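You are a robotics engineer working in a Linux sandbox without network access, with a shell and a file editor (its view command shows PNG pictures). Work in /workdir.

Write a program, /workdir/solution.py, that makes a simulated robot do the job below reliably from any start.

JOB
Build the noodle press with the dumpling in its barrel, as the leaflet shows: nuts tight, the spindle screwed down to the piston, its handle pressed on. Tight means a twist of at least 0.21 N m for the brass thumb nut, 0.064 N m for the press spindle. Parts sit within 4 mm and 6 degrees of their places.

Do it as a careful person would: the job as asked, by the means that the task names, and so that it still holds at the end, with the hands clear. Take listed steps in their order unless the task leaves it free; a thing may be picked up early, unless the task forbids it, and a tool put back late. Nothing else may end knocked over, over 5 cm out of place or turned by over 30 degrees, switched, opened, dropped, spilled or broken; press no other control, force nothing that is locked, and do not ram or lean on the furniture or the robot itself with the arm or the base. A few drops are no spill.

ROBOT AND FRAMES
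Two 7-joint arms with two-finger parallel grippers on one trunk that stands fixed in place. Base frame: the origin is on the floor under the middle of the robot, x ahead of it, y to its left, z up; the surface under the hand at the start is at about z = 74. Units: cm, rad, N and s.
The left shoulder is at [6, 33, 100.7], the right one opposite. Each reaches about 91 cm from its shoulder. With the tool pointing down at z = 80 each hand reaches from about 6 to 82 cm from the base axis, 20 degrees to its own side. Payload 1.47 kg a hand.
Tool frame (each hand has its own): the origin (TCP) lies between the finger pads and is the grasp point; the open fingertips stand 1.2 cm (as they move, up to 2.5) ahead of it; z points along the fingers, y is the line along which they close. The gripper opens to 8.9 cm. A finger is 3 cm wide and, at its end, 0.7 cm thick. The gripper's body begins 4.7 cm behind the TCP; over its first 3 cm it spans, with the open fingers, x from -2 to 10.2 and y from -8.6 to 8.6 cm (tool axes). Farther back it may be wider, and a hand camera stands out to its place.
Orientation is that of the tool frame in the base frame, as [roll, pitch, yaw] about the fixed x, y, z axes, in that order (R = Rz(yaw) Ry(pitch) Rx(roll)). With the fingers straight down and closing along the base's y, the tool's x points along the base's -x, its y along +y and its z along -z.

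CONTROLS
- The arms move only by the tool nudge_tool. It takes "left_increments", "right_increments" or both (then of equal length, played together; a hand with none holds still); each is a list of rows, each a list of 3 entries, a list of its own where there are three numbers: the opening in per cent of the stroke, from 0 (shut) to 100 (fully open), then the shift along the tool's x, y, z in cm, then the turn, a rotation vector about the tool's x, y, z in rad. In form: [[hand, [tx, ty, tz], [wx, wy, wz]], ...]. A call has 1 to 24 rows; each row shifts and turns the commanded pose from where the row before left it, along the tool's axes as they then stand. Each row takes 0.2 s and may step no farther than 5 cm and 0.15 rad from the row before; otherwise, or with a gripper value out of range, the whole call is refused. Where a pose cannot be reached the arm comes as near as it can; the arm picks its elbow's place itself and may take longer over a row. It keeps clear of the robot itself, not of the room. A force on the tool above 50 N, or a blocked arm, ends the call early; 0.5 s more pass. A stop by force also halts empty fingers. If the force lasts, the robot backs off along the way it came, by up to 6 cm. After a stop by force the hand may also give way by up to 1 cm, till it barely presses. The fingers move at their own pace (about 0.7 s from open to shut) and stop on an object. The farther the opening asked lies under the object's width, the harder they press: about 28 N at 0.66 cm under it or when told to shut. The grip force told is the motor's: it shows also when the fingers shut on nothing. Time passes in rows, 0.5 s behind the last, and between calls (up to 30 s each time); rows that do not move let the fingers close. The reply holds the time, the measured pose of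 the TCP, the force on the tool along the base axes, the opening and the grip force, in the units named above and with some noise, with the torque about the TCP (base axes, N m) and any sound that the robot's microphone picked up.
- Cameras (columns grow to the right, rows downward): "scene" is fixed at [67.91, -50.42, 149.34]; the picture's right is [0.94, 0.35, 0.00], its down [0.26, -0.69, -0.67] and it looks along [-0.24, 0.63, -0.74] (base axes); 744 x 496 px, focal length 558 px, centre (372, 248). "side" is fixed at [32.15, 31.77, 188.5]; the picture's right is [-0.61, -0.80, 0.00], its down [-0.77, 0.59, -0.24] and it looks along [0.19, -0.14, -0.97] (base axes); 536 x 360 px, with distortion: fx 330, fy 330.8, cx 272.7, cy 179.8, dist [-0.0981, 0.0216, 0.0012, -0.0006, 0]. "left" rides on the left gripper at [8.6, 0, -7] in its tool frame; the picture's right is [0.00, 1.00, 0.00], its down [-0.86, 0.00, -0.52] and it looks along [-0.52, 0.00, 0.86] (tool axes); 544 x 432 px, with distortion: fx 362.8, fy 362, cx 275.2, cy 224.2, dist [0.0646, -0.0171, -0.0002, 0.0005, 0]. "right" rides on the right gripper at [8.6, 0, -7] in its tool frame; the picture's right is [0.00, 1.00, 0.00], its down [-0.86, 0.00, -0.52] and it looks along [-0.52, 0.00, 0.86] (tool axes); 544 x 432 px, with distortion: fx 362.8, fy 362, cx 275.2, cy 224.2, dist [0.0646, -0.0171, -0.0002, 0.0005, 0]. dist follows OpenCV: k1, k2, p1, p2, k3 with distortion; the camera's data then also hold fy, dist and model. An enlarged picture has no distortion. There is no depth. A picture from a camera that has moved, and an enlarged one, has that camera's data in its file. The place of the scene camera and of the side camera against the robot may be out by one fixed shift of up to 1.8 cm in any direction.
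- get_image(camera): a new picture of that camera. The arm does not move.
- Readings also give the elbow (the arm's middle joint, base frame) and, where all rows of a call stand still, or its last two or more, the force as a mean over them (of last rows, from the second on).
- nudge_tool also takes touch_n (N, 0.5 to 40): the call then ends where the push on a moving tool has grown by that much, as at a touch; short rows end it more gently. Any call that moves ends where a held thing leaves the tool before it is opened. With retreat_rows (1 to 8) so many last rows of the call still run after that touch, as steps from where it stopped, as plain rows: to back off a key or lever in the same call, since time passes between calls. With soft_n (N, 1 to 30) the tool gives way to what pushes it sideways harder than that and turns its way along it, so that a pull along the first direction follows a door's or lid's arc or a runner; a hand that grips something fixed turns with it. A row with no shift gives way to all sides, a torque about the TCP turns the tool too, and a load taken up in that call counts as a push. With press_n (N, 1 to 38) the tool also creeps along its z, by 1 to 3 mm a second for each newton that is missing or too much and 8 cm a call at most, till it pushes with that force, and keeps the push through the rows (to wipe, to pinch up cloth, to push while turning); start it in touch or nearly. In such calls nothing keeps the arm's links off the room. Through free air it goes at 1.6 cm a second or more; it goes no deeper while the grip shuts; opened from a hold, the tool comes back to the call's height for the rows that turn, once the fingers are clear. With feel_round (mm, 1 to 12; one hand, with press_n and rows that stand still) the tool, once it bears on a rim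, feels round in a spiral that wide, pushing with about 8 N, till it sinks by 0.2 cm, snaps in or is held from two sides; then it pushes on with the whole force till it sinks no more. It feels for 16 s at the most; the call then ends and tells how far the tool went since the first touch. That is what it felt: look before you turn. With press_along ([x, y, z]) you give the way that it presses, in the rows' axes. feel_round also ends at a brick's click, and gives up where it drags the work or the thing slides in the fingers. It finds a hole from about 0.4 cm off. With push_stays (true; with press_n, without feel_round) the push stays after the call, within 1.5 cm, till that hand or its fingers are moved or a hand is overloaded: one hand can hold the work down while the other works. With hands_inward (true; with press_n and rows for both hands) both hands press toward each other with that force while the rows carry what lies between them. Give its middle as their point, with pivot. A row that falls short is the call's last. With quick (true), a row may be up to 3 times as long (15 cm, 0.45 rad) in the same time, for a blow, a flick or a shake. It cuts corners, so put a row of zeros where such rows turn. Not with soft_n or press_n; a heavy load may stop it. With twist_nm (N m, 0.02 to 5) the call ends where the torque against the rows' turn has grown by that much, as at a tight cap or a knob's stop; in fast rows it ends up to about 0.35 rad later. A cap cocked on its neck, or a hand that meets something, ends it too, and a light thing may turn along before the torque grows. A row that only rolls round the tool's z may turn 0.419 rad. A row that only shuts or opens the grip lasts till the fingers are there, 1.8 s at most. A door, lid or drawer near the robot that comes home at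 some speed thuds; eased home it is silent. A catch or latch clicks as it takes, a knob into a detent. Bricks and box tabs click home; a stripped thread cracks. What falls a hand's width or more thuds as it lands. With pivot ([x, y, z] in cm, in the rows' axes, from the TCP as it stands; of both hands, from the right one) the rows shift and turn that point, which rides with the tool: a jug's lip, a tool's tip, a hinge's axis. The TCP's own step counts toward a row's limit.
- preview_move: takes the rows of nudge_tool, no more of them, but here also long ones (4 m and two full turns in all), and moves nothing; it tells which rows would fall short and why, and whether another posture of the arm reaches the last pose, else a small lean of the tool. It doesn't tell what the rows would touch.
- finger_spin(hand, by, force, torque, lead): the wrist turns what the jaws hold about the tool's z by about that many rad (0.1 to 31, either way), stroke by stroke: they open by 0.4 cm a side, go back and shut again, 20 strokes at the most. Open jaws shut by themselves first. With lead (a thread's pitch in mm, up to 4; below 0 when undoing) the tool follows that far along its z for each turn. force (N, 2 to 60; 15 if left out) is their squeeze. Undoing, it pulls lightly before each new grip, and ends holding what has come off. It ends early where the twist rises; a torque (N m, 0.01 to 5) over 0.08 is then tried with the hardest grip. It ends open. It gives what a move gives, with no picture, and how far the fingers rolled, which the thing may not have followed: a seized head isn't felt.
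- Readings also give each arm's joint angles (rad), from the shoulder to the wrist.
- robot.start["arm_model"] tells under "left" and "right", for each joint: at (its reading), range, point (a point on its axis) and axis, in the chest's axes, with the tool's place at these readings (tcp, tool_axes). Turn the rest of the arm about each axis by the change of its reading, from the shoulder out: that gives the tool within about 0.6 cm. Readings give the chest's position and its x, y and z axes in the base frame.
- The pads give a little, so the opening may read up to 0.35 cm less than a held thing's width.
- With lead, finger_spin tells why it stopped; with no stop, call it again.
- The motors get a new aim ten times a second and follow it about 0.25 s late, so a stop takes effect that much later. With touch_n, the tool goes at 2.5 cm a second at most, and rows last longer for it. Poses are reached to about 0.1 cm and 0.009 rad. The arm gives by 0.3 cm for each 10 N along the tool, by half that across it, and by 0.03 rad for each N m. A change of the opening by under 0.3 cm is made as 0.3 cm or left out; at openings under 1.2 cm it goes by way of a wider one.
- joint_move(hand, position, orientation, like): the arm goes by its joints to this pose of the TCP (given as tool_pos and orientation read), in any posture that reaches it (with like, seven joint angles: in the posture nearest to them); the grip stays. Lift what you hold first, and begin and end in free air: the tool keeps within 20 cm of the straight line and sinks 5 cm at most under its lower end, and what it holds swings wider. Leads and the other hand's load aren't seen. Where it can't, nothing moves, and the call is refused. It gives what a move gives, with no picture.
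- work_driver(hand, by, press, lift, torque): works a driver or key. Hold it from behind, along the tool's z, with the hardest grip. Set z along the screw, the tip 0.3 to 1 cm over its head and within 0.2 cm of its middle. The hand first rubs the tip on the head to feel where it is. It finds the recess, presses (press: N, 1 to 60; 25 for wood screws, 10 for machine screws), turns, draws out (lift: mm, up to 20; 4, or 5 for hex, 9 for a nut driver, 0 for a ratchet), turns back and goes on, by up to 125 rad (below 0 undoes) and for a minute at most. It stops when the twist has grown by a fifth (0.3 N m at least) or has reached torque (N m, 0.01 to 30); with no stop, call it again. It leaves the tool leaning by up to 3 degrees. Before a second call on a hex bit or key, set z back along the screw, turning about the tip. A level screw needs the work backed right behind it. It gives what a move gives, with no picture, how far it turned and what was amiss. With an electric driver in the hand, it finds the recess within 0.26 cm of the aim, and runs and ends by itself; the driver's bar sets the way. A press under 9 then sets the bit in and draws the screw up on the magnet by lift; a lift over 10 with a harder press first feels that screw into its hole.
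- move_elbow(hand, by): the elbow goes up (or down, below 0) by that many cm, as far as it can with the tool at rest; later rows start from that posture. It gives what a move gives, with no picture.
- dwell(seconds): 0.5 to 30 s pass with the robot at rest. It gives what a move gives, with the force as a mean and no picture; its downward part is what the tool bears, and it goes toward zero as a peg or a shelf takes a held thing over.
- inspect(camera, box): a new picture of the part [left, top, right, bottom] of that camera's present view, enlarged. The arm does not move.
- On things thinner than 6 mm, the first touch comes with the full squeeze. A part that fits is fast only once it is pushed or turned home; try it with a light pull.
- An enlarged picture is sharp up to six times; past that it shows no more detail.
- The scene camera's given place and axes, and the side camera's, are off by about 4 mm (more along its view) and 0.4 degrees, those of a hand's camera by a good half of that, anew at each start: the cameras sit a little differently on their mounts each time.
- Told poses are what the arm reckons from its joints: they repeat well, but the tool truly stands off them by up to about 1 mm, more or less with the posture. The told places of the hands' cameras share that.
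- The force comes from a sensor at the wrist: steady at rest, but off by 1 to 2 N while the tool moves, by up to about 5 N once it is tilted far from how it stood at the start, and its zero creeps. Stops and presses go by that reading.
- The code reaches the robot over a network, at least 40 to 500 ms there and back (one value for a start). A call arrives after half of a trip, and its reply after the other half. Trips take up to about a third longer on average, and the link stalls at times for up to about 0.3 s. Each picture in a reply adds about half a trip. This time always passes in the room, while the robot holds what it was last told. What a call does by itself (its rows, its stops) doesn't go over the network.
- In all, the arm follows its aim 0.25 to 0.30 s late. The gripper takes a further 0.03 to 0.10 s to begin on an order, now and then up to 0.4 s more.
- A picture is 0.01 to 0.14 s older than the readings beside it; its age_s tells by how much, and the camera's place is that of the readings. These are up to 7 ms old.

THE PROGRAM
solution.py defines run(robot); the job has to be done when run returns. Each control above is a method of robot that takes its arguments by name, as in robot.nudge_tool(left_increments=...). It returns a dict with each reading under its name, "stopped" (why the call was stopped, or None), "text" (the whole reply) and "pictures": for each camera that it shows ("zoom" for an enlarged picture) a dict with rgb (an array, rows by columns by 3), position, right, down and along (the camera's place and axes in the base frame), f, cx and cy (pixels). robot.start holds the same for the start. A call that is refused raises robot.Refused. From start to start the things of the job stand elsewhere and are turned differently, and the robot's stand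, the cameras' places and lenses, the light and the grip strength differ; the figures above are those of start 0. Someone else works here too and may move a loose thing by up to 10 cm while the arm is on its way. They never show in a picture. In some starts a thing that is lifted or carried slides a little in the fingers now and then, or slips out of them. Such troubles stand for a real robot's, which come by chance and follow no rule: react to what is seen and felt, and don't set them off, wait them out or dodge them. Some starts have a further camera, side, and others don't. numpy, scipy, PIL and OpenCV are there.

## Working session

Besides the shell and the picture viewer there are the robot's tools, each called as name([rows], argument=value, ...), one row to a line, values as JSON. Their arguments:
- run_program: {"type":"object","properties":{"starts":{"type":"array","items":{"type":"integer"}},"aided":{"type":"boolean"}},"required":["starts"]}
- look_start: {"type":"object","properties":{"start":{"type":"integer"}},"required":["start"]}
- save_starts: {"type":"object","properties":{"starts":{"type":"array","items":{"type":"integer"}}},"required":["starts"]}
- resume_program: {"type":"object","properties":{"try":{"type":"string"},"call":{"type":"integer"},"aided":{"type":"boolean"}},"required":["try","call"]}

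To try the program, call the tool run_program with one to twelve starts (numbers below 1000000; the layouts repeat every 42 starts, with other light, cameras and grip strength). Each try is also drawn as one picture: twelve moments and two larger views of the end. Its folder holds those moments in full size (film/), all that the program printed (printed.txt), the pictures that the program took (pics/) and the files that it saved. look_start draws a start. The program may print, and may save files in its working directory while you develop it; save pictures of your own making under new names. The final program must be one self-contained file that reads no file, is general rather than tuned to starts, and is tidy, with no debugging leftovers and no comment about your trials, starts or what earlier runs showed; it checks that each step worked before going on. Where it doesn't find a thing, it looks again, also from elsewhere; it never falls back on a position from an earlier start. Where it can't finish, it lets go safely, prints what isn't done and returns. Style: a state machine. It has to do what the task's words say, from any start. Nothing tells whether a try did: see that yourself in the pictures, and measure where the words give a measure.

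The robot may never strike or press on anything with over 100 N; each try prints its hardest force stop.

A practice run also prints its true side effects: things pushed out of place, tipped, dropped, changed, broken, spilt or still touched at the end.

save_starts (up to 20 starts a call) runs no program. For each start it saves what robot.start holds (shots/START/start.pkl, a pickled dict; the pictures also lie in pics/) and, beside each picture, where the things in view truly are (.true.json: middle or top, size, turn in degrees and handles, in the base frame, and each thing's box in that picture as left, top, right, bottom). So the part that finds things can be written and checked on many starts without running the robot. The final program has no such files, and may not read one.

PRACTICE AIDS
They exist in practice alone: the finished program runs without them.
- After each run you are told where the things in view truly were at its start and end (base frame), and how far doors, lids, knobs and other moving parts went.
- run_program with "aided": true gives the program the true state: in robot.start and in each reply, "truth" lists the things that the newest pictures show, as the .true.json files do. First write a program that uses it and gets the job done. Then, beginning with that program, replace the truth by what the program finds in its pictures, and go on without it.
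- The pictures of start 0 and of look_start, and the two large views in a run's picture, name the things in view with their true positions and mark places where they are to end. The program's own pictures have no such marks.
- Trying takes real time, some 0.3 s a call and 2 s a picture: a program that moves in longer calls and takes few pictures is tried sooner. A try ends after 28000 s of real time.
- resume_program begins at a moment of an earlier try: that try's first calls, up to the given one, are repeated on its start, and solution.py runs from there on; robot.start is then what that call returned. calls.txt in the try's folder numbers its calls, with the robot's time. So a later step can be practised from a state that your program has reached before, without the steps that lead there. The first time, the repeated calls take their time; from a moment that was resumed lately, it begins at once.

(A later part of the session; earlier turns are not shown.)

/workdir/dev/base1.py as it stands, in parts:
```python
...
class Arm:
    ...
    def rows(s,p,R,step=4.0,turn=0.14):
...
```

run_program(starts=[16,17,18,19,20,21,22,23,24,26,10,7], aided=true)

```text
start 16: the program ran to its end; ended at 222 s after 107 calls; force stops 0; side effects: none; picture: runs/034_start16/film.png
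truly, at the start (base frame, cm): cast iron press foot middle [59.1, 20.2, 75.6], turned -91.0 degrees; catch dish middle [50.7, 40.0, 75.2], turned -90.0 degrees; three-cornered plate middle [52.0, 60.5, 74.8], turned -90.0 degrees; three-armed yoke middle [67.5, 60.5, 75.4], turned -90.0 degrees; press leg middle [72.2, 1.5, 84.4], turned -90.0 degrees; brass sleeve middle [62.7, 1.5, 79.1], turned -90.0 degrees; press leg middle [72.2, -6.0, 84.4], turned -90.0 degrees; brass sleeve middle [62.7, -6.0, 79.1], turned -90.0 degrees; press leg middle [72.2, -13.5, 84.4], turned -90.0 degrees; brass sleeve middle [62.7, -13.5, 79.1], turned -90.0 degrees; holed die cup middle [61.7, 39.0, 75.6], turned -90.0 degrees; press barrel middle [62.7, -23.0, 77.5], turned -90.0 degrees; rice dumpling middle [48.7, -23.0, 76.1], turned -90.0 degrees; press piston middle [54.2, -13.5, 77.0], turned -90.0 degrees; brass thumb nut middle [47.2, 1.5, 75.1], turned -90.0 degrees; brass thumb nut middle [47.2, -6.0, 75.1], turned -90.0 degrees
truly, at the end (base frame, cm): cast iron press foot middle [58.9, 20.3, 75.6], turned -91.0 degrees; catch dish middle [58.8, 20.3, 76.2], turned -76.0 degrees; three-cornered plate middle [52.0, 60.5, 74.8], turned -90.0 degrees; three-armed yoke middle [67.5, 60.5, 75.4], turned -90.0 degrees; press leg middle [64.3, 19.9, 86.5], turned -91.0 degrees; brass sleeve middle [62.7, 1.5, 79.1], turned -90.0 degrees; press leg middle [72.2, -6.0, 84.4], turned -90.0 degrees; brass sleeve middle [62.7, -6.0, 79.1], turned -90.0 degrees; press leg middle [72.2, -13.5, 84.4], turned -90.0 degrees; brass sleeve middle [62.7, -13.5, 79.1], turned -90.0 degrees; holed die cup middle [61.7, 39.0, 75.6], turned -90.0 degrees; press barrel middle [62.7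, -23.0, 77.5], turned -90.0 degrees; rice dumpling middle [48.7, -23.0, 76.1], turned -90.0 degrees; press piston middle [54.2, -13.5, 77.0], turned -90.0 degrees; brass thumb nut middle [47.2, 1.5, 75.1], turned -90.0 degrees; brass thumb nut middle [47.2, -6.0, 75.1], turned -90.0 degrees
  (call 60, ALIGN)
leg: the left hand fell short: stopped in row 13 (left hand): the force on the tool changed by as much as was asked; the commanded pose now lies on the row's line, as far along as the tool got
cycles 7 clock 222.2
clock 222.2 calls 107 left to do 17

start 17: the program ran to its end; ended at 894 s after 534 calls; force stops 0; side effects: none; picture: runs/034_start17/film.png
truly, at the start (base frame, cm): cast iron press foot middle [55.6, 10.1, 75.6], turned -87.0 degrees; catch dish middle [44.7, 31.8, 75.2], turned -93.0 degrees; three-cornered plate middle [47.1, 52.2, 74.8], turned -93.0 degrees; three-armed yoke middle [62.6, 51.4, 75.4], turned -93.0 degrees; press leg middle [67.2, -8.5, 84.4], turned -90.0 degrees; brass sleeve middle [57.7, -8.5, 79.1], turned -90.0 degrees; press leg middle [67.2, -16.0, 84.4], turned -90.0 degrees; brass sleeve middle [57.7, -16.0, 79.1], turned -90.0 degrees; press leg middle [67.2, -23.5, 84.4], turned -90.0 degrees; brass sleeve middle [57.7, -23.5, 79.1], turned -90.0 degrees; holed die cup middle [55.6, 30.2, 75.6], turned -93.0 degrees; press barrel middle [57.7, -33.0, 77.5], turned -90.0 degrees; rice dumpling middle [43.7, -33.0, 76.1], turned -90.0 degrees; press piston middle [49.2, -23.5, 77.0], turned -90.0 degrees; brass thumb nut middle [42.2, -8.5, 75.1], turned -90.0 degrees; brass thumb nut middle [42.2, -16.0, 75.1], turned -90.0 degrees
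truly, at the end (base frame, cm): cast iron press foot middle [58.3, 9.8, 75.6], turned -90.0 degrees; catch dish middle [58.3, 9.6, 76.2], turned -88.0 degrees; three-cornered plate middle [47.1, 52.2, 74.8], turned -93.0 degrees; three-armed yoke middle [62.6, 51.4, 75.4], turned -93.0 degrees; press leg middle [65.5, 9.7, 85.4], turned 0.0 degrees; brass sleeve middle [57.7, -8.5, 79.1], turned -90.0 degrees; press leg middle [67.2, -16.0, 84.4], turned -90.0 degrees; brass sleeve middle [57.7, -16.0, 79.1], turned -90.0 degrees; press leg middle [67.2, -23.5, 84.4], turned -90.0 degrees; brass sleeve middle [57.7, -23.5, 79.1], turned -90.0 degrees; holed die cup middle [55.6, 30.2, 75.6], turned -93.0 degrees; press barrel middle [57.7, -33.0, 77.5], turned -90.0 degrees; rice dumpling middle [43.7, -33.0, 76.1], turned -90.0 degrees; press piston middle [49.2, -23.5, 77.0], turned -90.0 degrees; brass thumb nut middle [42.2, -8.5, 75.1], turned -90.0 degrees; brass thumb nut middle [42.2, -16.0, 75.1], turned -90.0 degrees
cycles 84 clock 893.9
clock 893.9 calls 534 left to do 17

start 18: the program ran to its end; ended at 946 s after 531 calls; force stops 0; side effects: none; picture: runs/034_start18/film.png
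truly, at the start (base frame, cm): cast iron press foot middle [61.2, 20.0, 75.6], turned -90.0 degrees; catch dish middle [49.9, 39.3, 75.2], turned -90.0 degrees; three-cornered plate middle [51.3, 59.8, 74.8], turned -90.0 degrees; three-armed yoke middle [66.8, 59.8, 75.4], turned -90.0 degrees; press leg middle [72.2, 1.5, 84.4], turned -90.0 degrees; brass sleeve middle [62.7, 1.5, 79.1], turned -90.0 degrees; press leg middle [72.2, -6.0, 84.4], turned -90.0 degrees; brass sleeve middle [62.7, -6.0, 79.1], turned -90.0 degrees; press leg middle [72.2, -13.5, 84.4], turned -90.0 degrees; brass sleeve middle [62.7, -13.5, 79.1], turned -90.0 degrees; holed die cup middle [60.9, 38.3, 75.6], turned -90.0 degrees; press barrel middle [62.7, -23.0, 77.5], turned -90.0 degrees; rice dumpling middle [48.7, -23.0, 76.1], turned -90.0 degrees; press piston middle [54.2, -13.5, 77.0], turned -90.0 degrees; brass thumb nut middle [47.2, 1.5, 75.1], turned -90.0 degrees; brass thumb nut middle [47.2, -6.0, 75.1], turned -90.0 degrees
truly, at the end (base frame, cm): cast iron press foot middle [64.6, 19.8, 75.6], turned -88.0 degrees; catch dish middle [64.5, 19.7, 76.2], turned -67.0 degrees; three-cornered plate middle [51.3, 59.8, 74.8], turned -90.0 degrees; three-armed yoke middle [66.8, 59.8, 75.4], turned -90.0 degrees; press leg middle [71.7, 20.0, 85.4], turned -89.0 degrees; brass sleeve middle [62.7, 1.5, 79.1], turned -90.0 degrees; press leg middle [72.2, -6.0, 84.4], turned -90.0 degrees; brass sleeve middle [62.7, -6.0, 79.1], turned -90.0 degrees; press leg middle [72.2, -13.5, 84.4], turned -90.0 degrees; brass sleeve middle [62.7, -13.5, 79.1], turned -90.0 degrees; holed die cup middle [60.9, 38.3, 75.6], turned -90.0 degrees; press barrel middle [62.7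, -23.0, 77.5], turned -90.0 degrees; rice dumpling middle [48.7, -23.0, 76.1], turned -90.0 degrees; press piston middle [54.2, -13.5, 77.0], turned -90.0 degrees; brass thumb nut middle [47.2, 1.5, 75.1], turned -90.0 degrees; brass thumb nut middle [47.2, -6.0, 75.1], turned -90.0 degrees
cycles 84 clock 945.7
clock 945.7 calls 531 left to do 17

start 19: the program ran to its end; ended at 263 s after 138 calls; force stops 0; side effects: none; picture: runs/034_start19/film.png
truly, at the start (base frame, cm): cast iron press foot middle [45.4, 24.6, 75.6], turned -90.0 degrees; catch dish middle [35.7, 45.0, 75.2], turned -90.0 degrees; three-cornered plate middle [37.0, 65.5, 74.8], turned -90.0 degrees; three-armed yoke middle [52.5, 65.5, 75.4], turned -90.0 degrees; press leg middle [57.2, 6.5, 84.4], turned -90.0 degrees; brass sleeve middle [47.7, 6.5, 79.1], turned -90.0 degrees; press leg middle [57.2, -1.0, 84.4], turned -90.0 degrees; brass sleeve middle [47.7, -1.0, 79.1], turned -90.0 degrees; press leg middle [57.2, -8.5, 84.4], turned -90.0 degrees; brass sleeve middle [47.7, -8.5, 79.1], turned -90.0 degrees; holed die cup middle [46.7, 44.0, 75.6], turned -90.0 degrees; press barrel middle [47.7, -18.0, 77.5], turned -90.0 degrees; rice dumpling middle [33.7, -18.0, 76.1], turned -90.0 degrees; press piston middle [39.2, -8.5, 77.0], turned -90.0 degrees; brass thumb nut middle [32.2, 6.5, 75.1], turned -90.0 degrees; brass thumb nut middle [32.2, -1.0, 75.1], turned -90.0 degrees
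truly, at the end (base frame, cm): cast iron press foot middle [45.4, 24.0, 75.6], turned -92.0 degrees; catch dish middle [45.6, 24.1, 76.2], turned 161.0 degrees; three-cornered plate middle [37.0, 65.5, 74.8], turned -90.0 degrees; three-armed yoke middle [52.5, 65.5, 75.4], turned -90.0 degrees; press leg middle [52.4, 24.9, 86.4], turned -1.0 degrees; brass sleeve middle [47.7, 6.5, 79.1], turned -90.0 degrees; press leg middle [57.2, -1.0, 84.4], turned -90.0 degrees; brass sleeve middle [47.7, -1.0, 79.1], turned -90.0 degrees; press leg middle [57.2, -8.5, 84.4], turned -90.0 degrees; brass sleeve middle [47.7, -8.5, 79.1], turned -90.0 degrees; holed die cup middle [46.7, 44.0, 75.6], turned -90.0 degrees; press barrel middle [47.7, -18.0, 77.5], turned -90.0 degrees; rice dumpling middle [33.7, -18.0, 76.1], turned -90.0 degrees; press piston middle [39.2, -8.5, 77.0], turned -90.0 degrees; brass thumb nut middle [32.2, 6.5, 75.1], turned -90.0 degrees; brass thumb nut middle [32.2, -1.0, 75.1], turned -90.0 degrees
  (call 33, REACH)
dish: it is not where it was
  long seat leg (call 96)
cycles 8 clock 263.4
clock 263.4 calls 138 left to do 17

start 20: the program ran to its end; ended at 989 s after 536 calls; force stops 0; side effects: none; picture: runs/034_start20/film.png
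truly, at the start (base frame, cm): cast iron press foot middle [48.7, 20.3, 75.6], turned -88.0 degrees; catch dish middle [40.7, 40.0, 75.2], turned -90.0 degrees; three-cornered plate middle [42.0, 60.5, 74.8], turned -90.0 degrees; three-armed yoke middle [57.5, 60.5, 75.4], turned -90.0 degrees; press leg middle [62.2, 1.5, 84.4], turned -90.0 degrees; brass sleeve middle [52.7, 1.5, 79.1], turned -90.0 degrees; press leg middle [62.2, -6.0, 84.4], turned -90.0 degrees; brass sleeve middle [52.7, -6.0, 79.1], turned -90.0 degrees; press leg middle [62.2, -13.5, 84.4], turned -90.0 degrees; brass sleeve middle [52.7, -13.5, 79.1], turned -90.0 degrees; holed die cup middle [51.7, 39.0, 75.6], turned -90.0 degrees; press barrel middle [52.7, -23.0, 77.5], turned -90.0 degrees; rice dumpling middle [38.7, -23.0, 76.1], turned -90.0 degrees; press piston middle [44.2, -13.5, 77.0], turned -90.0 degrees; brass thumb nut middle [37.2, 1.5, 75.1], turned -90.0 degrees; brass thumb nut middle [37.2, -6.0, 75.1], turned -90.0 degrees
truly, at the end (base frame, cm): cast iron press foot middle [51.6, 18.9, 75.6], turned -97.0 degrees; catch dish middle [51.8, 19.0, 76.2], turned -65.0 degrees; three-cornered plate middle [42.0, 60.5, 74.8], turned -90.0 degrees; three-armed yoke middle [57.5, 60.5, 75.4], turned -90.0 degrees; press leg middle [58.7, 18.0, 85.4], turned -98.0 degrees; brass sleeve middle [52.7, 1.5, 79.1], turned -90.0 degrees; press leg middle [62.2, -6.0, 84.4], turned -90.0 degrees; brass sleeve middle [52.7, -6.0, 79.1], turned -90.0 degrees; press leg middle [62.2, -13.5, 84.4], turned -90.0 degrees; brass sleeve middle [52.7, -13.5, 79.1], turned -90.0 degrees; holed die cup middle [51.7, 39.0, 75.6], turned -90.0 degrees; press barrel middle [52.7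, -23.0, 77.5], turned -90.0 degrees; rice dumpling middle [38.7, -23.0, 76.1], turned -90.0 degrees; press piston middle [44.2, -13.5, 77.0], turned -90.0 degrees; brass thumb nut middle [37.2, 1.5, 75.1], turned -90.0 degrees; brass thumb nut middle [37.2, -6.0, 75.1], turned -90.0 degrees
cycles 84 clock 988.9
clock 988.9 calls 536 left to do 17

start 21: the program ran to its end; ended at 964 s after 530 calls; force stops 0; side effects: none; picture: runs/034_start21/film.png
truly, at the start (base frame, cm): cast iron press foot middle [51.2, 15.0, 75.6], turned -90.0 degrees; catch dish middle [41.3, 34.8, 75.2], turned -89.0 degrees; three-cornered plate middle [42.3, 55.4, 74.8], turned -89.0 degrees; three-armed yoke middle [57.8, 55.5, 75.4], turned -89.0 degrees; press leg middle [62.2, -3.5, 84.4], turned -90.0 degrees; brass sleeve middle [52.7, -3.5, 79.1], turned -90.0 degrees; press leg middle [62.2, -11.0, 84.4], turned -90.0 degrees; brass sleeve middle [52.7, -11.0, 79.1], turned -90.0 degrees; press leg middle [62.2, -18.5, 84.4], turned -90.0 degrees; brass sleeve middle [52.7, -18.5, 79.1], turned -90.0 degrees; holed die cup middle [52.3, 34.0, 75.6], turned -89.0 degrees; press barrel middle [52.7, -28.0, 77.5], turned -90.0 degrees; rice dumpling middle [38.7, -28.0, 76.1], turned -90.0 degrees; press piston middle [44.2, -18.5, 77.0], turned -90.0 degrees; brass thumb nut middle [37.2, -3.5, 75.1], turned -90.0 degrees; brass thumb nut middle [37.2, -11.0, 75.1], turned -90.0 degrees
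truly, at the end (base frame, cm): cast iron press foot middle [52.8, 15.2, 75.6], turned -92.0 degrees; catch dish middle [53.0, 15.1, 76.2], turned -67.0 degrees; three-cornered plate middle [42.3, 55.4, 74.8], turned -89.0 degrees; three-armed yoke middle [57.8, 55.5, 75.4], turned -89.0 degrees; press leg middle [60.0, 15.0, 85.4], turned -92.0 degrees; brass sleeve middle [52.7, -3.5, 79.1], turned -90.0 degrees; press leg middle [62.2, -11.0, 84.4], turned -90.0 degrees; brass sleeve middle [52.7, -11.0, 79.1], turned -90.0 degrees; press leg middle [62.2, -18.5, 84.4], turned -90.0 degrees; brass sleeve middle [52.7, -18.5, 79.1], turned -90.0 degrees; holed die cup middle [52.3, 34.0, 75.6], turned -89.0 degrees; press barrel middle [52.7, -28.0, 77.5], turned -90.0 degrees; rice dumpling middle [38.7, -28.0, 76.1], turned -90.0 degrees; press piston middle [44.2, -18.5, 77.0], turned -90.0 degrees; brass thumb nut middle [37.2, -3.5, 75.1], turned -90.0 degrees; brass thumb nut middle [37.2, -11.0, 75.1], turned -90.0 degrees
cycles 84 clock 963.5
clock 963.5 calls 530 left to do 17

start 22: the program ran to its end; ended at 625 s after 326 calls; force stops 0; side effects: none; picture: runs/034_start22/film.png
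truly, at the start (base frame, cm): cast iron press foot middle [56.2, 15.0, 75.6], turned -90.0 degrees; catch dish middle [45.5, 36.4, 75.2], turned -90.0 degrees; three-cornered plate middle [46.6, 56.9, 74.8], turned -90.0 degrees; three-armed yoke middle [62.1, 57.0, 75.4], turned -90.0 degrees; press leg middle [67.2, -3.5, 84.4], turned -90.0 degrees; brass sleeve middle [57.7, -3.5, 79.1], turned -90.0 degrees; press leg middle [67.2, -11.0, 84.4], turned -90.0 degrees; brass sleeve middle [57.7, -11.0, 79.1], turned -90.0 degrees; press leg middle [67.2, -18.5, 84.4], turned -90.0 degrees; brass sleeve middle [57.7, -18.5, 79.1], turned -90.0 degrees; holed die cup middle [56.5, 35.4, 75.6], turned -90.0 degrees; press barrel middle [57.7, -28.0, 77.5], turned -90.0 degrees; rice dumpling middle [43.7, -28.0, 76.1], turned -90.0 degrees; press piston middle [49.2, -18.5, 77.0], turned -90.0 degrees; brass thumb nut middle [42.2, -3.5, 75.1], turned -90.0 degrees; brass thumb nut middle [42.2, -11.0, 75.1], turned -90.0 degrees
truly, at the end (base frame, cm): cast iron press foot middle [57.4, 13.7, 75.6], turned -101.0 degrees; catch dish middle [57.5, 13.7, 76.2], turned -108.0 degrees; three-cornered plate middle [46.6, 56.9, 74.8], turned -90.0 degrees; three-armed yoke middle [62.1, 57.0, 75.4], turned -90.0 degrees; press leg middle [64.1, 11.0, 86.5], turned -101.0 degrees; brass sleeve middle [57.7, -3.5, 79.1], turned -90.0 degrees; press leg middle [67.2, -11.0, 84.4], turned -90.0 degrees; brass sleeve middle [57.7, -11.0, 79.1], turned -90.0 degrees; press leg middle [67.2, -18.5, 84.4], turned -90.0 degrees; brass sleeve middle [57.7, -18.5, 79.1], turned -90.0 degrees; holed die cup middle [56.5, 35.4, 75.6], turned -90.0 degrees; press barrel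 middle [57.7, -28.0, 77.5], turned -90.0 degrees; rice dumpling middle [43.7, -28.0, 76.1], turned -90.0 degrees; press piston middle [49.2, -18.5, 77.0], turned -90.0 degrees; brass thumb nut middle [42.2, -3.5, 75.1], turned -90.0 degrees; brass thumb nut middle [42.2, -11.0, 75.1], turned -90.0 degrees
cycles 48 clock 624.4
clock 624.4 calls 326 left to do 17

start 23: the program ran to its end; ended at 905 s after 530 calls; force stops 0; side effects: none; picture: runs/034_start23/film.png
truly, at the start (base frame, cm): cast iron press foot middle [61.3, 15.2, 75.6], turned -91.0 degrees; catch dish middle [51.5, 35.0, 75.2], turned -88.0 degrees; three-cornered plate middle [52.0, 55.5, 74.8], turned -88.0 degrees; three-armed yoke middle [67.4, 56.1, 75.4], turned -88.0 degrees; press leg middle [71.3, -3.3, 84.4], turned -87.0 degrees; brass sleeve middle [61.8, -3.8, 79.1], turned -87.0 degrees; press leg middle [71.7, -10.8, 84.4], turned -87.0 degrees; brass sleeve middle [62.3, -11.3, 79.1], turned -87.0 degrees; press leg middle [72.2, -18.3, 84.4], turned -87.0 degrees; brass sleeve middle [62.7, -18.8, 79.1], turned -87.0 degrees; holed die cup middle [62.5, 34.4, 75.6], turned -88.0 degrees; press barrel middle [63.2, -28.3, 77.5], turned -87.0 degrees; rice dumpling middle [49.2, -29.1, 76.1], turned -87.0 degrees; press piston middle [54.2, -19.3, 77.0], turned -87.0 degrees; brass thumb nut middle [46.4, -4.7, 75.1], turned -87.0 degrees; brass thumb nut middle [46.8, -12.2, 75.1], turned -87.0 degrees
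truly, at the end (base frame, cm): cast iron press foot middle [63.3, 15.1, 75.6], turned -90.0 degrees; catch dish middle [63.3, 14.8, 76.2], turned -82.0 degrees; three-cornered plate middle [52.0, 55.5, 74.8], turned -88.0 degrees; three-armed yoke middle [67.4, 56.1, 75.4], turned -88.0 degrees; press leg middle [70.5, 15.1, 85.4], turned -90.0 degrees; brass sleeve middle [61.8, -3.8, 79.1], turned -87.0 degrees; press leg middle [71.7, -10.8, 84.4], turned -87.0 degrees; brass sleeve middle [62.3, -11.3, 79.1], turned -87.0 degrees; press leg middle [72.2, -18.3, 84.4], turned -87.0 degrees; brass sleeve middle [62.7, -18.8, 79.1], turned -87.0 degrees; holed die cup middle [62.5, 34.4, 75.6], turned -88.0 degrees; press barrel middle [63.2, -28.3, 77.5], turned -87.0 degrees; rice dumpling middle [49.2, -29.1, 76.1], turned -87.0 degrees; press piston middle [54.2, -19.3, 77.0], turned -87.0 degrees; brass thumb nut middle [46.4, -4.7, 75.1], turned -87.0 degrees; brass thumb nut middle [46.8, -12.2, 75.1], turned -87.0 degrees
cycles 84 clock 904.9
clock 904.9 calls 530 left to do 17

start 24: the program ran to its end; ended at 753 s after 458 calls; force stops 0; side effects: none; picture: runs/034_start24/film.png
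truly, at the start (base frame, cm): cast iron press foot middle [60.4, 20.5, 75.6], turned -90.0 degrees; catch dish middle [50.5, 40.8, 75.2], turned -89.0 degrees; three-cornered plate middle [51.4, 61.3, 74.8], turned -89.0 degrees; three-armed yoke middle [66.8, 61.6, 75.4], turned -89.0 degrees; press leg middle [72.2, 1.5, 84.4], turned -90.0 degrees; brass sleeve middle [62.7, 1.5, 79.1], turned -90.0 degrees; press leg middle [72.2, -6.0, 84.4], turned -90.0 degrees; brass sleeve middle [62.7, -6.0, 79.1], turned -90.0 degrees; press leg middle [72.2, -13.5, 84.4], turned -90.0 degrees; brass sleeve middle [62.7, -13.5, 79.1], turned -90.0 degrees; holed die cup middle [61.5, 40.0, 75.6], turned -89.0 degrees; press barrel middle [62.7, -23.0, 77.5], turned -90.0 degrees; rice dumpling middle [48.7, -23.0, 76.1], turned -90.0 degrees; press piston middle [54.2, -13.5, 77.0], turned -90.0 degrees; brass thumb nut middle [47.2, 1.5, 75.1], turned -90.0 degrees; brass thumb nut middle [47.2, -6.0, 75.1], turned -90.0 degrees
truly, at the end (base frame, cm): cast iron press foot middle [62.1, 21.9, 75.6], turned -86.0 degrees; catch dish middle [62.3, 22.0, 76.2], turned -69.0 degrees; three-cornered plate middle [51.4, 61.3, 74.8], turned -89.0 degrees; three-armed yoke middle [66.8, 61.6, 75.4], turned -89.0 degrees; press leg middle [71.5, 21.2, 86.4], turned -87.0 degrees; brass sleeve middle [62.7, 1.5, 79.1], turned -90.0 degrees; press leg middle [72.2, -6.0, 84.4], turned -90.0 degrees; brass sleeve middle [62.7, -6.0, 79.1], turned -90.0 degrees; press leg middle [72.2, -13.5, 84.4], turned -90.0 degrees; brass sleeve middle [62.7, -13.5, 79.1], turned -90.0 degrees; holed die cup middle [61.5, 40.0, 75.6], turned -89.0 degrees; press barrel middle [62.7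, -23.0, 77.5], turned -90.0 degrees; rice dumpling middle [48.7, -23.0, 76.1], turned -90.0 degrees; press piston middle [54.2, -13.5, 77.0], turned -90.0 degrees; brass thumb nut middle [47.2, 1.5, 75.1], turned -90.0 degrees; brass thumb nut middle [47.2, -6.0, 75.1], turned -90.0 degrees
cycles 71 clock 753.1
clock 753.1 calls 458 left to do 17

start 26: the program ran to its end; ended at 901 s after 551 calls; force stops 0; side effects: none; picture: runs/034_start26/film.png
truly, at the start (base frame, cm): cast iron press foot middle [51.2, 25.0, 75.6], turned -90.0 degrees; catch dish middle [40.0, 46.4, 75.2], turned -90.0 degrees; three-cornered plate middle [41.4, 66.9, 74.8], turned -90.0 degrees; three-armed yoke middle [56.9, 66.8, 75.4], turned -90.0 degrees; press leg middle [62.2, 6.5, 84.4], turned -90.0 degrees; brass sleeve middle [52.7, 6.5, 79.1], turned -90.0 degrees; press leg middle [62.2, -1.0, 84.4], turned -90.0 degrees; brass sleeve middle [52.7, -1.0, 79.1], turned -90.0 degrees; press leg middle [62.2, -8.5, 84.4], turned -90.0 degrees; brass sleeve middle [52.7, -8.5, 79.1], turned -90.0 degrees; holed die cup middle [51.0, 45.3, 75.6], turned -90.0 degrees; press barrel middle [52.7, -18.0, 77.5], turned -90.0 degrees; rice dumpling middle [38.7, -18.0, 76.1], turned -90.0 degrees; press piston middle [44.2, -8.5, 77.0], turned -90.0 degrees; brass thumb nut middle [37.2, 6.5, 75.1], turned -90.0 degrees; brass thumb nut middle [37.2, -1.0, 75.1], turned -90.0 degrees
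truly, at the end (base frame, cm): cast iron press foot middle [55.9, 23.8, 75.6], turned -91.0 degrees; catch dish middle [55.9, 23.9, 76.2], turned -47.0 degrees; three-cornered plate middle [41.4, 66.9, 74.8], turned -90.0 degrees; three-armed yoke middle [56.9, 66.8, 75.4], turned -90.0 degrees; press leg middle [63.1, 23.7, 85.4], turned 1.0 degrees; brass sleeve middle [52.7, 6.5, 79.1], turned -90.0 degrees; press leg middle [62.2, -1.0, 84.4], turned -90.0 degrees; brass sleeve middle [52.7, -1.0, 79.1], turned -90.0 degrees; press leg middle [62.2, -8.5, 84.4], turned -90.0 degrees; brass sleeve middle [52.7, -8.5, 79.1], turned -90.0 degrees; holed die cup middle [51.0, 45.3, 75.6], turned -90.0 degrees; press barrel middle [52.7, -18.0, 77.5], turned -90.0 degrees; rice dumpling middle [38.7, -18.0, 76.1], turned -90.0 degrees; press piston middle [44.2, -8.5, 77.0], turned -90.0 degrees; brass thumb nut middle [37.2, 6.5, 75.1], turned -90.0 degrees; brass thumb nut middle [37.2, -1.0, 75.1], turned -90.0 degrees
  long seat leg (call 73)
cycles 84 clock 900.5
clock 900.5 calls 551 left to do 17

start 10: the program ran to its end; ended at 853 s after 531 calls; force stops 0; side effects: none; picture: runs/034_start10/film.png
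truly, at the start (base frame, cm): cast iron press foot middle [50.3, 25.1, 75.6], turned -93.0 degrees; catch dish middle [41.3, 46.2, 75.2], turned -89.0 degrees; three-cornered plate middle [42.2, 66.7, 74.8], turned -89.0 degrees; three-armed yoke middle [57.7, 67.0, 75.4], turned -89.0 degrees; press leg middle [62.2, 6.5, 84.4], turned -90.0 degrees; brass sleeve middle [52.7, 6.5, 79.1], turned -90.0 degrees; press leg middle [62.2, -1.0, 84.4], turned -90.0 degrees; brass sleeve middle [52.7, -1.0, 79.1], turned -90.0 degrees; press leg middle [62.2, -8.5, 84.4], turned -90.0 degrees; brass sleeve middle [52.7, -8.5, 79.1], turned -90.0 degrees; holed die cup middle [52.3, 45.4, 75.6], turned -89.0 degrees; press barrel middle [52.7, -18.0, 77.5], turned -90.0 degrees; rice dumpling middle [38.7, -18.0, 76.1], turned -90.0 degrees; press piston middle [44.2, -8.5, 77.0], turned -90.0 degrees; brass thumb nut middle [37.2, 6.5, 75.1], turned -90.0 degrees; brass thumb nut middle [37.2, -1.0, 75.1], turned -90.0 degrees
truly, at the end (base frame, cm): cast iron press foot middle [53.3, 24.3, 75.6], turned -92.0 degrees; catch dish middle [53.3, 24.3, 76.2], turned -80.0 degrees; three-cornered plate middle [42.2, 66.7, 74.8], turned -89.0 degrees; three-armed yoke middle [57.7, 67.0, 75.4], turned -89.0 degrees; press leg middle [60.4, 24.0, 85.5], turned -2.0 degrees; brass sleeve middle [52.7, 6.5, 79.1], turned -90.0 degrees; press leg middle [62.2, -1.0, 84.4], turned -90.0 degrees; brass sleeve middle [52.7, -1.0, 79.1], turned -90.0 degrees; press leg middle [62.2, -8.5, 84.4], turned -90.0 degrees; brass sleeve middle [52.7, -8.5, 79.1], turned -90.0 degrees; holed die cup middle [52.3, 45.4, 75.6], turned -89.0 degrees; press barrel middle [52.7, -18.0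, 77.5], turned -90.0 degrees; rice dumpling middle [38.7, -18.0, 76.1], turned -90.0 degrees; press piston middle [44.2, -8.5, 77.0], turned -90.0 degrees; brass thumb nut middle [37.2, 6.5, 75.1], turned -90.0 degrees; brass thumb nut middle [37.2, -1.0, 75.1], turned -90.0 degrees
cycles 84 clock 853.4
clock 853.4 calls 531 left to do 17

start 7: the program ran to its end; ended at 849 s after 533 calls; force stops 0; side effects: none; picture: runs/034_start7/film.png
truly, at the start (base frame, cm): cast iron press foot middle [51.2, 20.0, 75.6], turned -90.0 degrees; catch dish middle [40.7, 40.0, 75.2], turned -90.0 degrees; three-cornered plate middle [42.0, 60.5, 74.8], turned -90.0 degrees; three-armed yoke middle [57.5, 60.5, 75.4], turned -90.0 degrees; press leg middle [62.2, 1.5, 84.4], turned -90.0 degrees; brass sleeve middle [52.7, 1.5, 79.1], turned -90.0 degrees; press leg middle [62.2, -6.0, 84.4], turned -90.0 degrees; brass sleeve middle [52.7, -6.0, 79.1], turned -90.0 degrees; press leg middle [62.2, -13.5, 84.4], turned -90.0 degrees; brass sleeve middle [52.7, -13.5, 79.1], turned -90.0 degrees; holed die cup middle [51.7, 39.0, 75.6], turned -90.0 degrees; press barrel middle [52.7, -23.0, 77.5], turned -90.0 degrees; rice dumpling middle [38.7, -23.0, 76.1], turned -90.0 degrees; press piston middle [44.2, -13.5, 77.0], turned -90.0 degrees; brass thumb nut middle [37.2, 1.5, 75.1], turned -90.0 degrees; brass thumb nut middle [37.2, -6.0, 75.1], turned -90.0 degrees
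truly, at the end (base frame, cm): cast iron press foot middle [52.7, 19.4, 75.6], turned -92.0 degrees; catch dish middle [52.7, 19.2, 76.2], turned -77.0 degrees; three-cornered plate middle [42.0, 60.5, 74.8], turned -90.0 degrees; three-armed yoke middle [57.5, 60.5, 75.4], turned -90.0 degrees; press leg middle [59.9, 19.1, 85.4], turned -4.0 degrees; brass sleeve middle [52.7, 1.5, 79.1], turned -90.0 degrees; press leg middle [62.2, -6.0, 84.4], turned -90.0 degrees; brass sleeve middle [52.7, -6.0, 79.1], turned -90.0 degrees; press leg middle [62.2, -13.5, 84.4], turned -90.0 degrees; brass sleeve middle [52.7, -13.5, 79.1], turned -90.0 degrees; holed die cup middle [51.7, 39.0, 75.6], turned -90.0 degrees; press barrel middle [52.7, -23.0, 77.5], turned -90.0 degrees; rice dumpling middle [38.7, -23.0, 76.1], turned -90.0 degrees; press piston middle [44.2, -13.5, 77.0], turned -90.0 degrees; brass thumb nut middle [37.2, 1.5, 75.1], turned -90.0 degrees; brass thumb nut middle [37.2, -6.0, 75.1], turned -90.0 degrees
cycles 84 clock 848.6
clock 848.6 calls 533 left to do 17
```

```bash
cd /workdir; cat > /tmp/x2.py <<'E'
import json,glob,numpy as np
tot={}; rows=[]
for f in sorted(glob.glob('/workdir/runs/034_*/exp.txt')):
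    for line in open(f):
        r=json.loads(line); S=[s for s in r['S']]
        if any(s is None or len(s)<4 for s in S): continue
        F=np.array([s[1] for s in S]); D=np.array([s[2] for s in S]); Lg=np.array([s[3] for s in S])
        mv=np.hypot(*(F[-1,:2]-F[0,:2])); bad=Lg[-1,4]>3 or Lg[-1,2]>85.7
        ev=mv>0.2 or abs(F[-1,3]-F[0,3])>1.5 or bad
        key=(r['v'],r.get('stop')) if r['k'] else ('first',)
        t=tot.setdefault(key,[0,0,0,0]); t[0]+=1; t[1]+=int(ev); t[2]+=int(mv>1); t[3]+=int(bad)
        rows.append((key,ev,r))
        if ev: print(f.split('/')[-2][9:],r['k'],key,'L',r['lean'],r.get('r'),'f',r['f'],'dz',r.get('dz'),f'mv {mv:.1f}', 'BAD' if bad else '',Lg[0,[2,4]],Lg[-1,[2,4]])
print(tot)
E
python3 /tmp/x2.py | sed 's/  */ /g' | cut -c1-150
```

```text
10 57 (1, None) L 0 [-0.4, 0.0, 2.4] f [0.4, 0.6, -1.7] dz 0.03 mv 0.4 [85.5 0. ] [85.4 0. ]
10 58 (2, None) L 0 [-0.0, -0.2, 0.3] f [0.4, 0.0, -1.3] dz 0.39 mv 0.3 [85.9 0. ] [85.5 0. ]
10 62 (2, None) L 0 [0.3, 0.1, -1.7] f [-0.3, 0.0, -0.9] dz 0.36 mv 0.8 [85.8 1. ] [85.4 0. ]
10 64 (0, True) L 0 [-0.1, 0.6, 1.5] f [0.1, -0.4, 0.3] dz 0.02 mv 1.5 [85.5 1. ] [85.4 0. ]
16 6 (2, None) L 15 [-0.2, 0.6, 0.2] f [-0.5, 0.3, -1.2] dz 0.38 mv 0.2 BAD [85.8 1. ] [86.5 11. ]
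17 42 (2, None) L 15 [-0.0, 0.0, 1.1] f [0.2, 1.0, -1.7] dz 0.43 mv 1.0 [85.9 0. ] [85.4 0. ]
17 43 (3, True) L 15 [0.3, 0.2, 1.7] f [0.1, 0.5, 0.4] dz 0.0 mv 0.5 [85.5 1. ] [85.4 0. ]
17 78 (2, None) L 15 [-0.2, 0.2, 1.4] f [-0.5, -0.2, -1.5] dz 0.39 mv 1.7 [85.9 0. ] [85.5 0. ]
18 1 (1, None) L 15 [0.6, 0.2, 0.8] f [-0.1, 0.2, -1.4] dz 0.05 mv 3.0 [85.5 1. ] [85.4 0. ]
18 29 (1, None) L 15 [-0.1, 0.0, -0.2] f [-0.1, -0.5, -1.0] dz 0.23 mv 0.4 [85.8 0. ] [85.4 0. ]
19 7 (3, True) L 0 [-0.3, -0.1, -1.6] f [-0.3, 0.4, 0.4] dz 0.01 mv 0.5 BAD [85.5 1. ] [86.4 7. ]
20 2 (2, None) L 0 [-0.0, 0.3, -0.9] f [-0.5, 0.1, -1.5] dz 0.39 mv 0.3 [85.9 1. ] [85.4 0. ]
20 7 (3, True) L 0 [-0.0, -0.2, 3.7] f [-0.9, 0.0, 0.1] dz 0.03 mv 0.3 [85.5 0. ] [85.4 0. ]
20 12 (0, True) L 0 [-0.5, -0.1, 1.4] f [-0.5, -0.2, -0.3] dz 0.02 mv 0.9 [85.5 1. ] [85.5 0. ]
20 31 (3, True) L 0 [-0.1, 0.5, -2.6] f [-0.2, 0.6, 0.5] dz 0.0 mv 0.3 [85.5 1. ] [85.4 0. ]
20 35 (3, True) L 0 [0.1, 0.4, 1.0] f [-0.8, 0.3, 0.5] dz 0.02 mv 0.4 [85.5 1. ] [85.4 0. ]
20 52 (0, True) L 0 [0.1, 0.6, 1.2] f [-0.4, 0.8, 0.4] dz 0.0 mv 1.2 [85.5 1. ] [85.4 0. ]
20 54 (2, None) L 0 [0.2, -0.3, 1.1] f [-0.6, 0.1, -1.0] dz 0.32 mv 0.9 [85.8 1. ] [85.4 0. ]
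21 20 (0, True) L 15 [-0.7, -0.1, 0.8] f [-0.1, 0.1, 1.1] dz 0.02 mv 1.7 [85.5 1. ] [85.5 0. ]
21 30 (2, None) L 15 [0.2, 0.3, -0.5] f [-0.6, 0.5, -0.9] dz 0.36 mv 0.7 [85.8 1. ] [85.5 0. ]
21 68 (0, True) L 15 [0.3, 0.3, -0.9] f [-0.3, 0.8, 0.9] dz -0.01 mv 0.3 [85.5 0. ] [85.4 0. ]
22 11 (3, True) L 15 [0.3, 0.2, 3.2] f [0.8, 0.0, -0.5] dz -0.01 mv 1.1 [85.5 1. ] [85.4 0. ]
22 47 (3, True) L 15 [-0.1, 0.3, 3.3] f [0.9, -0.2, 0.1] dz 0.01 mv 0.7 BAD [85.5 1. ] [86.5 8. ]
23 7 (3, True) L 15 [0.2, -0.6, 0.1] f [0.8, 0.2, 0.1] dz 0.01 mv 0.2 [85.5 1. ] [85.4 0. ]
23 25 (1, None) L 15 [-0.1, 0.2, 1.3] f [0.2, -0.2, -2.2] dz 0.16 mv 1.1 [85.6 1. ] [85.5 0. ]
23 30 (2, None) L 15 [0.1, 0.1, 0.8] f [0.9, 0.4, -2.2] dz 0.37 mv 1.5 [85.8 0. ] [85.5 0. ]
23 65 (1, None) L 15 [0.1, 0.1, -1.4] f [1.1, -0.5, -3.2] dz 0.14 mv 0.5 [85.6 0. ] [85.4 0. ]
24 0 ('first',) L 15 None f [-2.0, 0.0, 10.7] dz None mv 1.0 [85.5 2. ] [85.5 0. ]
24 23 (3, True) L 15 [-0.3, 0.5, 1.4] f [0.4, -0.8, 0.0] dz 0.01 mv 0.5 [85.5 1. ] [85.4 0. ]
24 29 (1, None) L 15 [-0.4, -0.1, 1.8] f [-0.1, -0.9, -2.0] dz 0.02 mv 0.2 [85.5 1. ] [85.4 0. ]
24 50 (2, None) L 15 [0.6, -0.1, 1.3] f [0.1, -0.6, -2.0] dz 0.31 mv 0.3 [85.8 1. ] [85.4 0. ]
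24 70 (2, None) L 15 [0.3, 0.2, -0.2] f [-0.4, 0.1, -2.1] dz 0.3 mv 0.5 BAD [85.7 1. ] [86.4 15. ]
26 11 (3, True) L 0 [0.1, 0.7, -0.0] f [-0.5, 0.7, 0.4] dz 0.02 mv 0.2 [85.5 2. ] [85.4 0. ]
26 34 (2, None) L 0 [0.0, 0.4, 0.3] f [-0.7, 0.3, -1.3] dz 0.37 mv 1.0 [85.8 0. ] [85.4 0. ]
26 39 (3, True) L 0 [0.3, 0.1, -1.1] f [-0.5, 0.9, 0.5] dz 0.01 mv 1.3 [85.5 1. ] [85.4 0. ]
26 48 (0, True) L 0 [0.3, -0.3, 1.6] f [0.4, -0.1, 0.3] dz 0.0 mv 0.3 [85.5 0. ] [85.4 0. ]
26 50 (2, None) L 0 [-0.7, -0.0, -0.8] f [-0.2, -0.4, -1.0] dz 0.42 mv 0.5 [85.9 1. ] [85.4 0. ]
26 62 (2, None) L 0 [-0.2, -0.3, 1.7] f [-0.1, 0.3, -1.1] dz 0.45 mv 0.3 [85.9 0. ] [85.4 0. ]
26 77 (1, None) L 0 [0.4, -0.2, 0.5] f [0.0, -0.1, -1.9] dz 0.02 mv 1.9 [85.5 1. ] [85.4 0. ]
7 6 (2, None) L 0 [-0.1, -0.1, 0.4] f [0.1, 0.5, -1.3] dz 0.43 mv 0.6 [85.9 0. ] [85.4 0. ]
7 56 (0, True) L 0 [0.3, 0.4, -1.1] f [0.3, -0.5, 0.3] dz -0.01 mv 0.3 [85.5 1. ] [85.4 0. ]
7 61 (1, None) L 0 [0.3, 0.2, 1.5] f [-0.1, -0.3, -1.6] dz 0.13 mv 0.9 [85.6 1. ] [85.4 0. ]
7 64 (0, True) L 0 [-0.2, 0.2, -0.1] f [0.3, -0.5, -0.1] dz -0.07 mv 0.2 [85.5 0. ] [85.4 0. ]
{('first',): [12, 1, 1, 0], (1, None): [202, 8, 3, 0], (2, None): [202, 15, 2, 2], (3, True): [199, 11, 2, 2], (0, True): [198, 8, 3, 0], (3, False): 
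```

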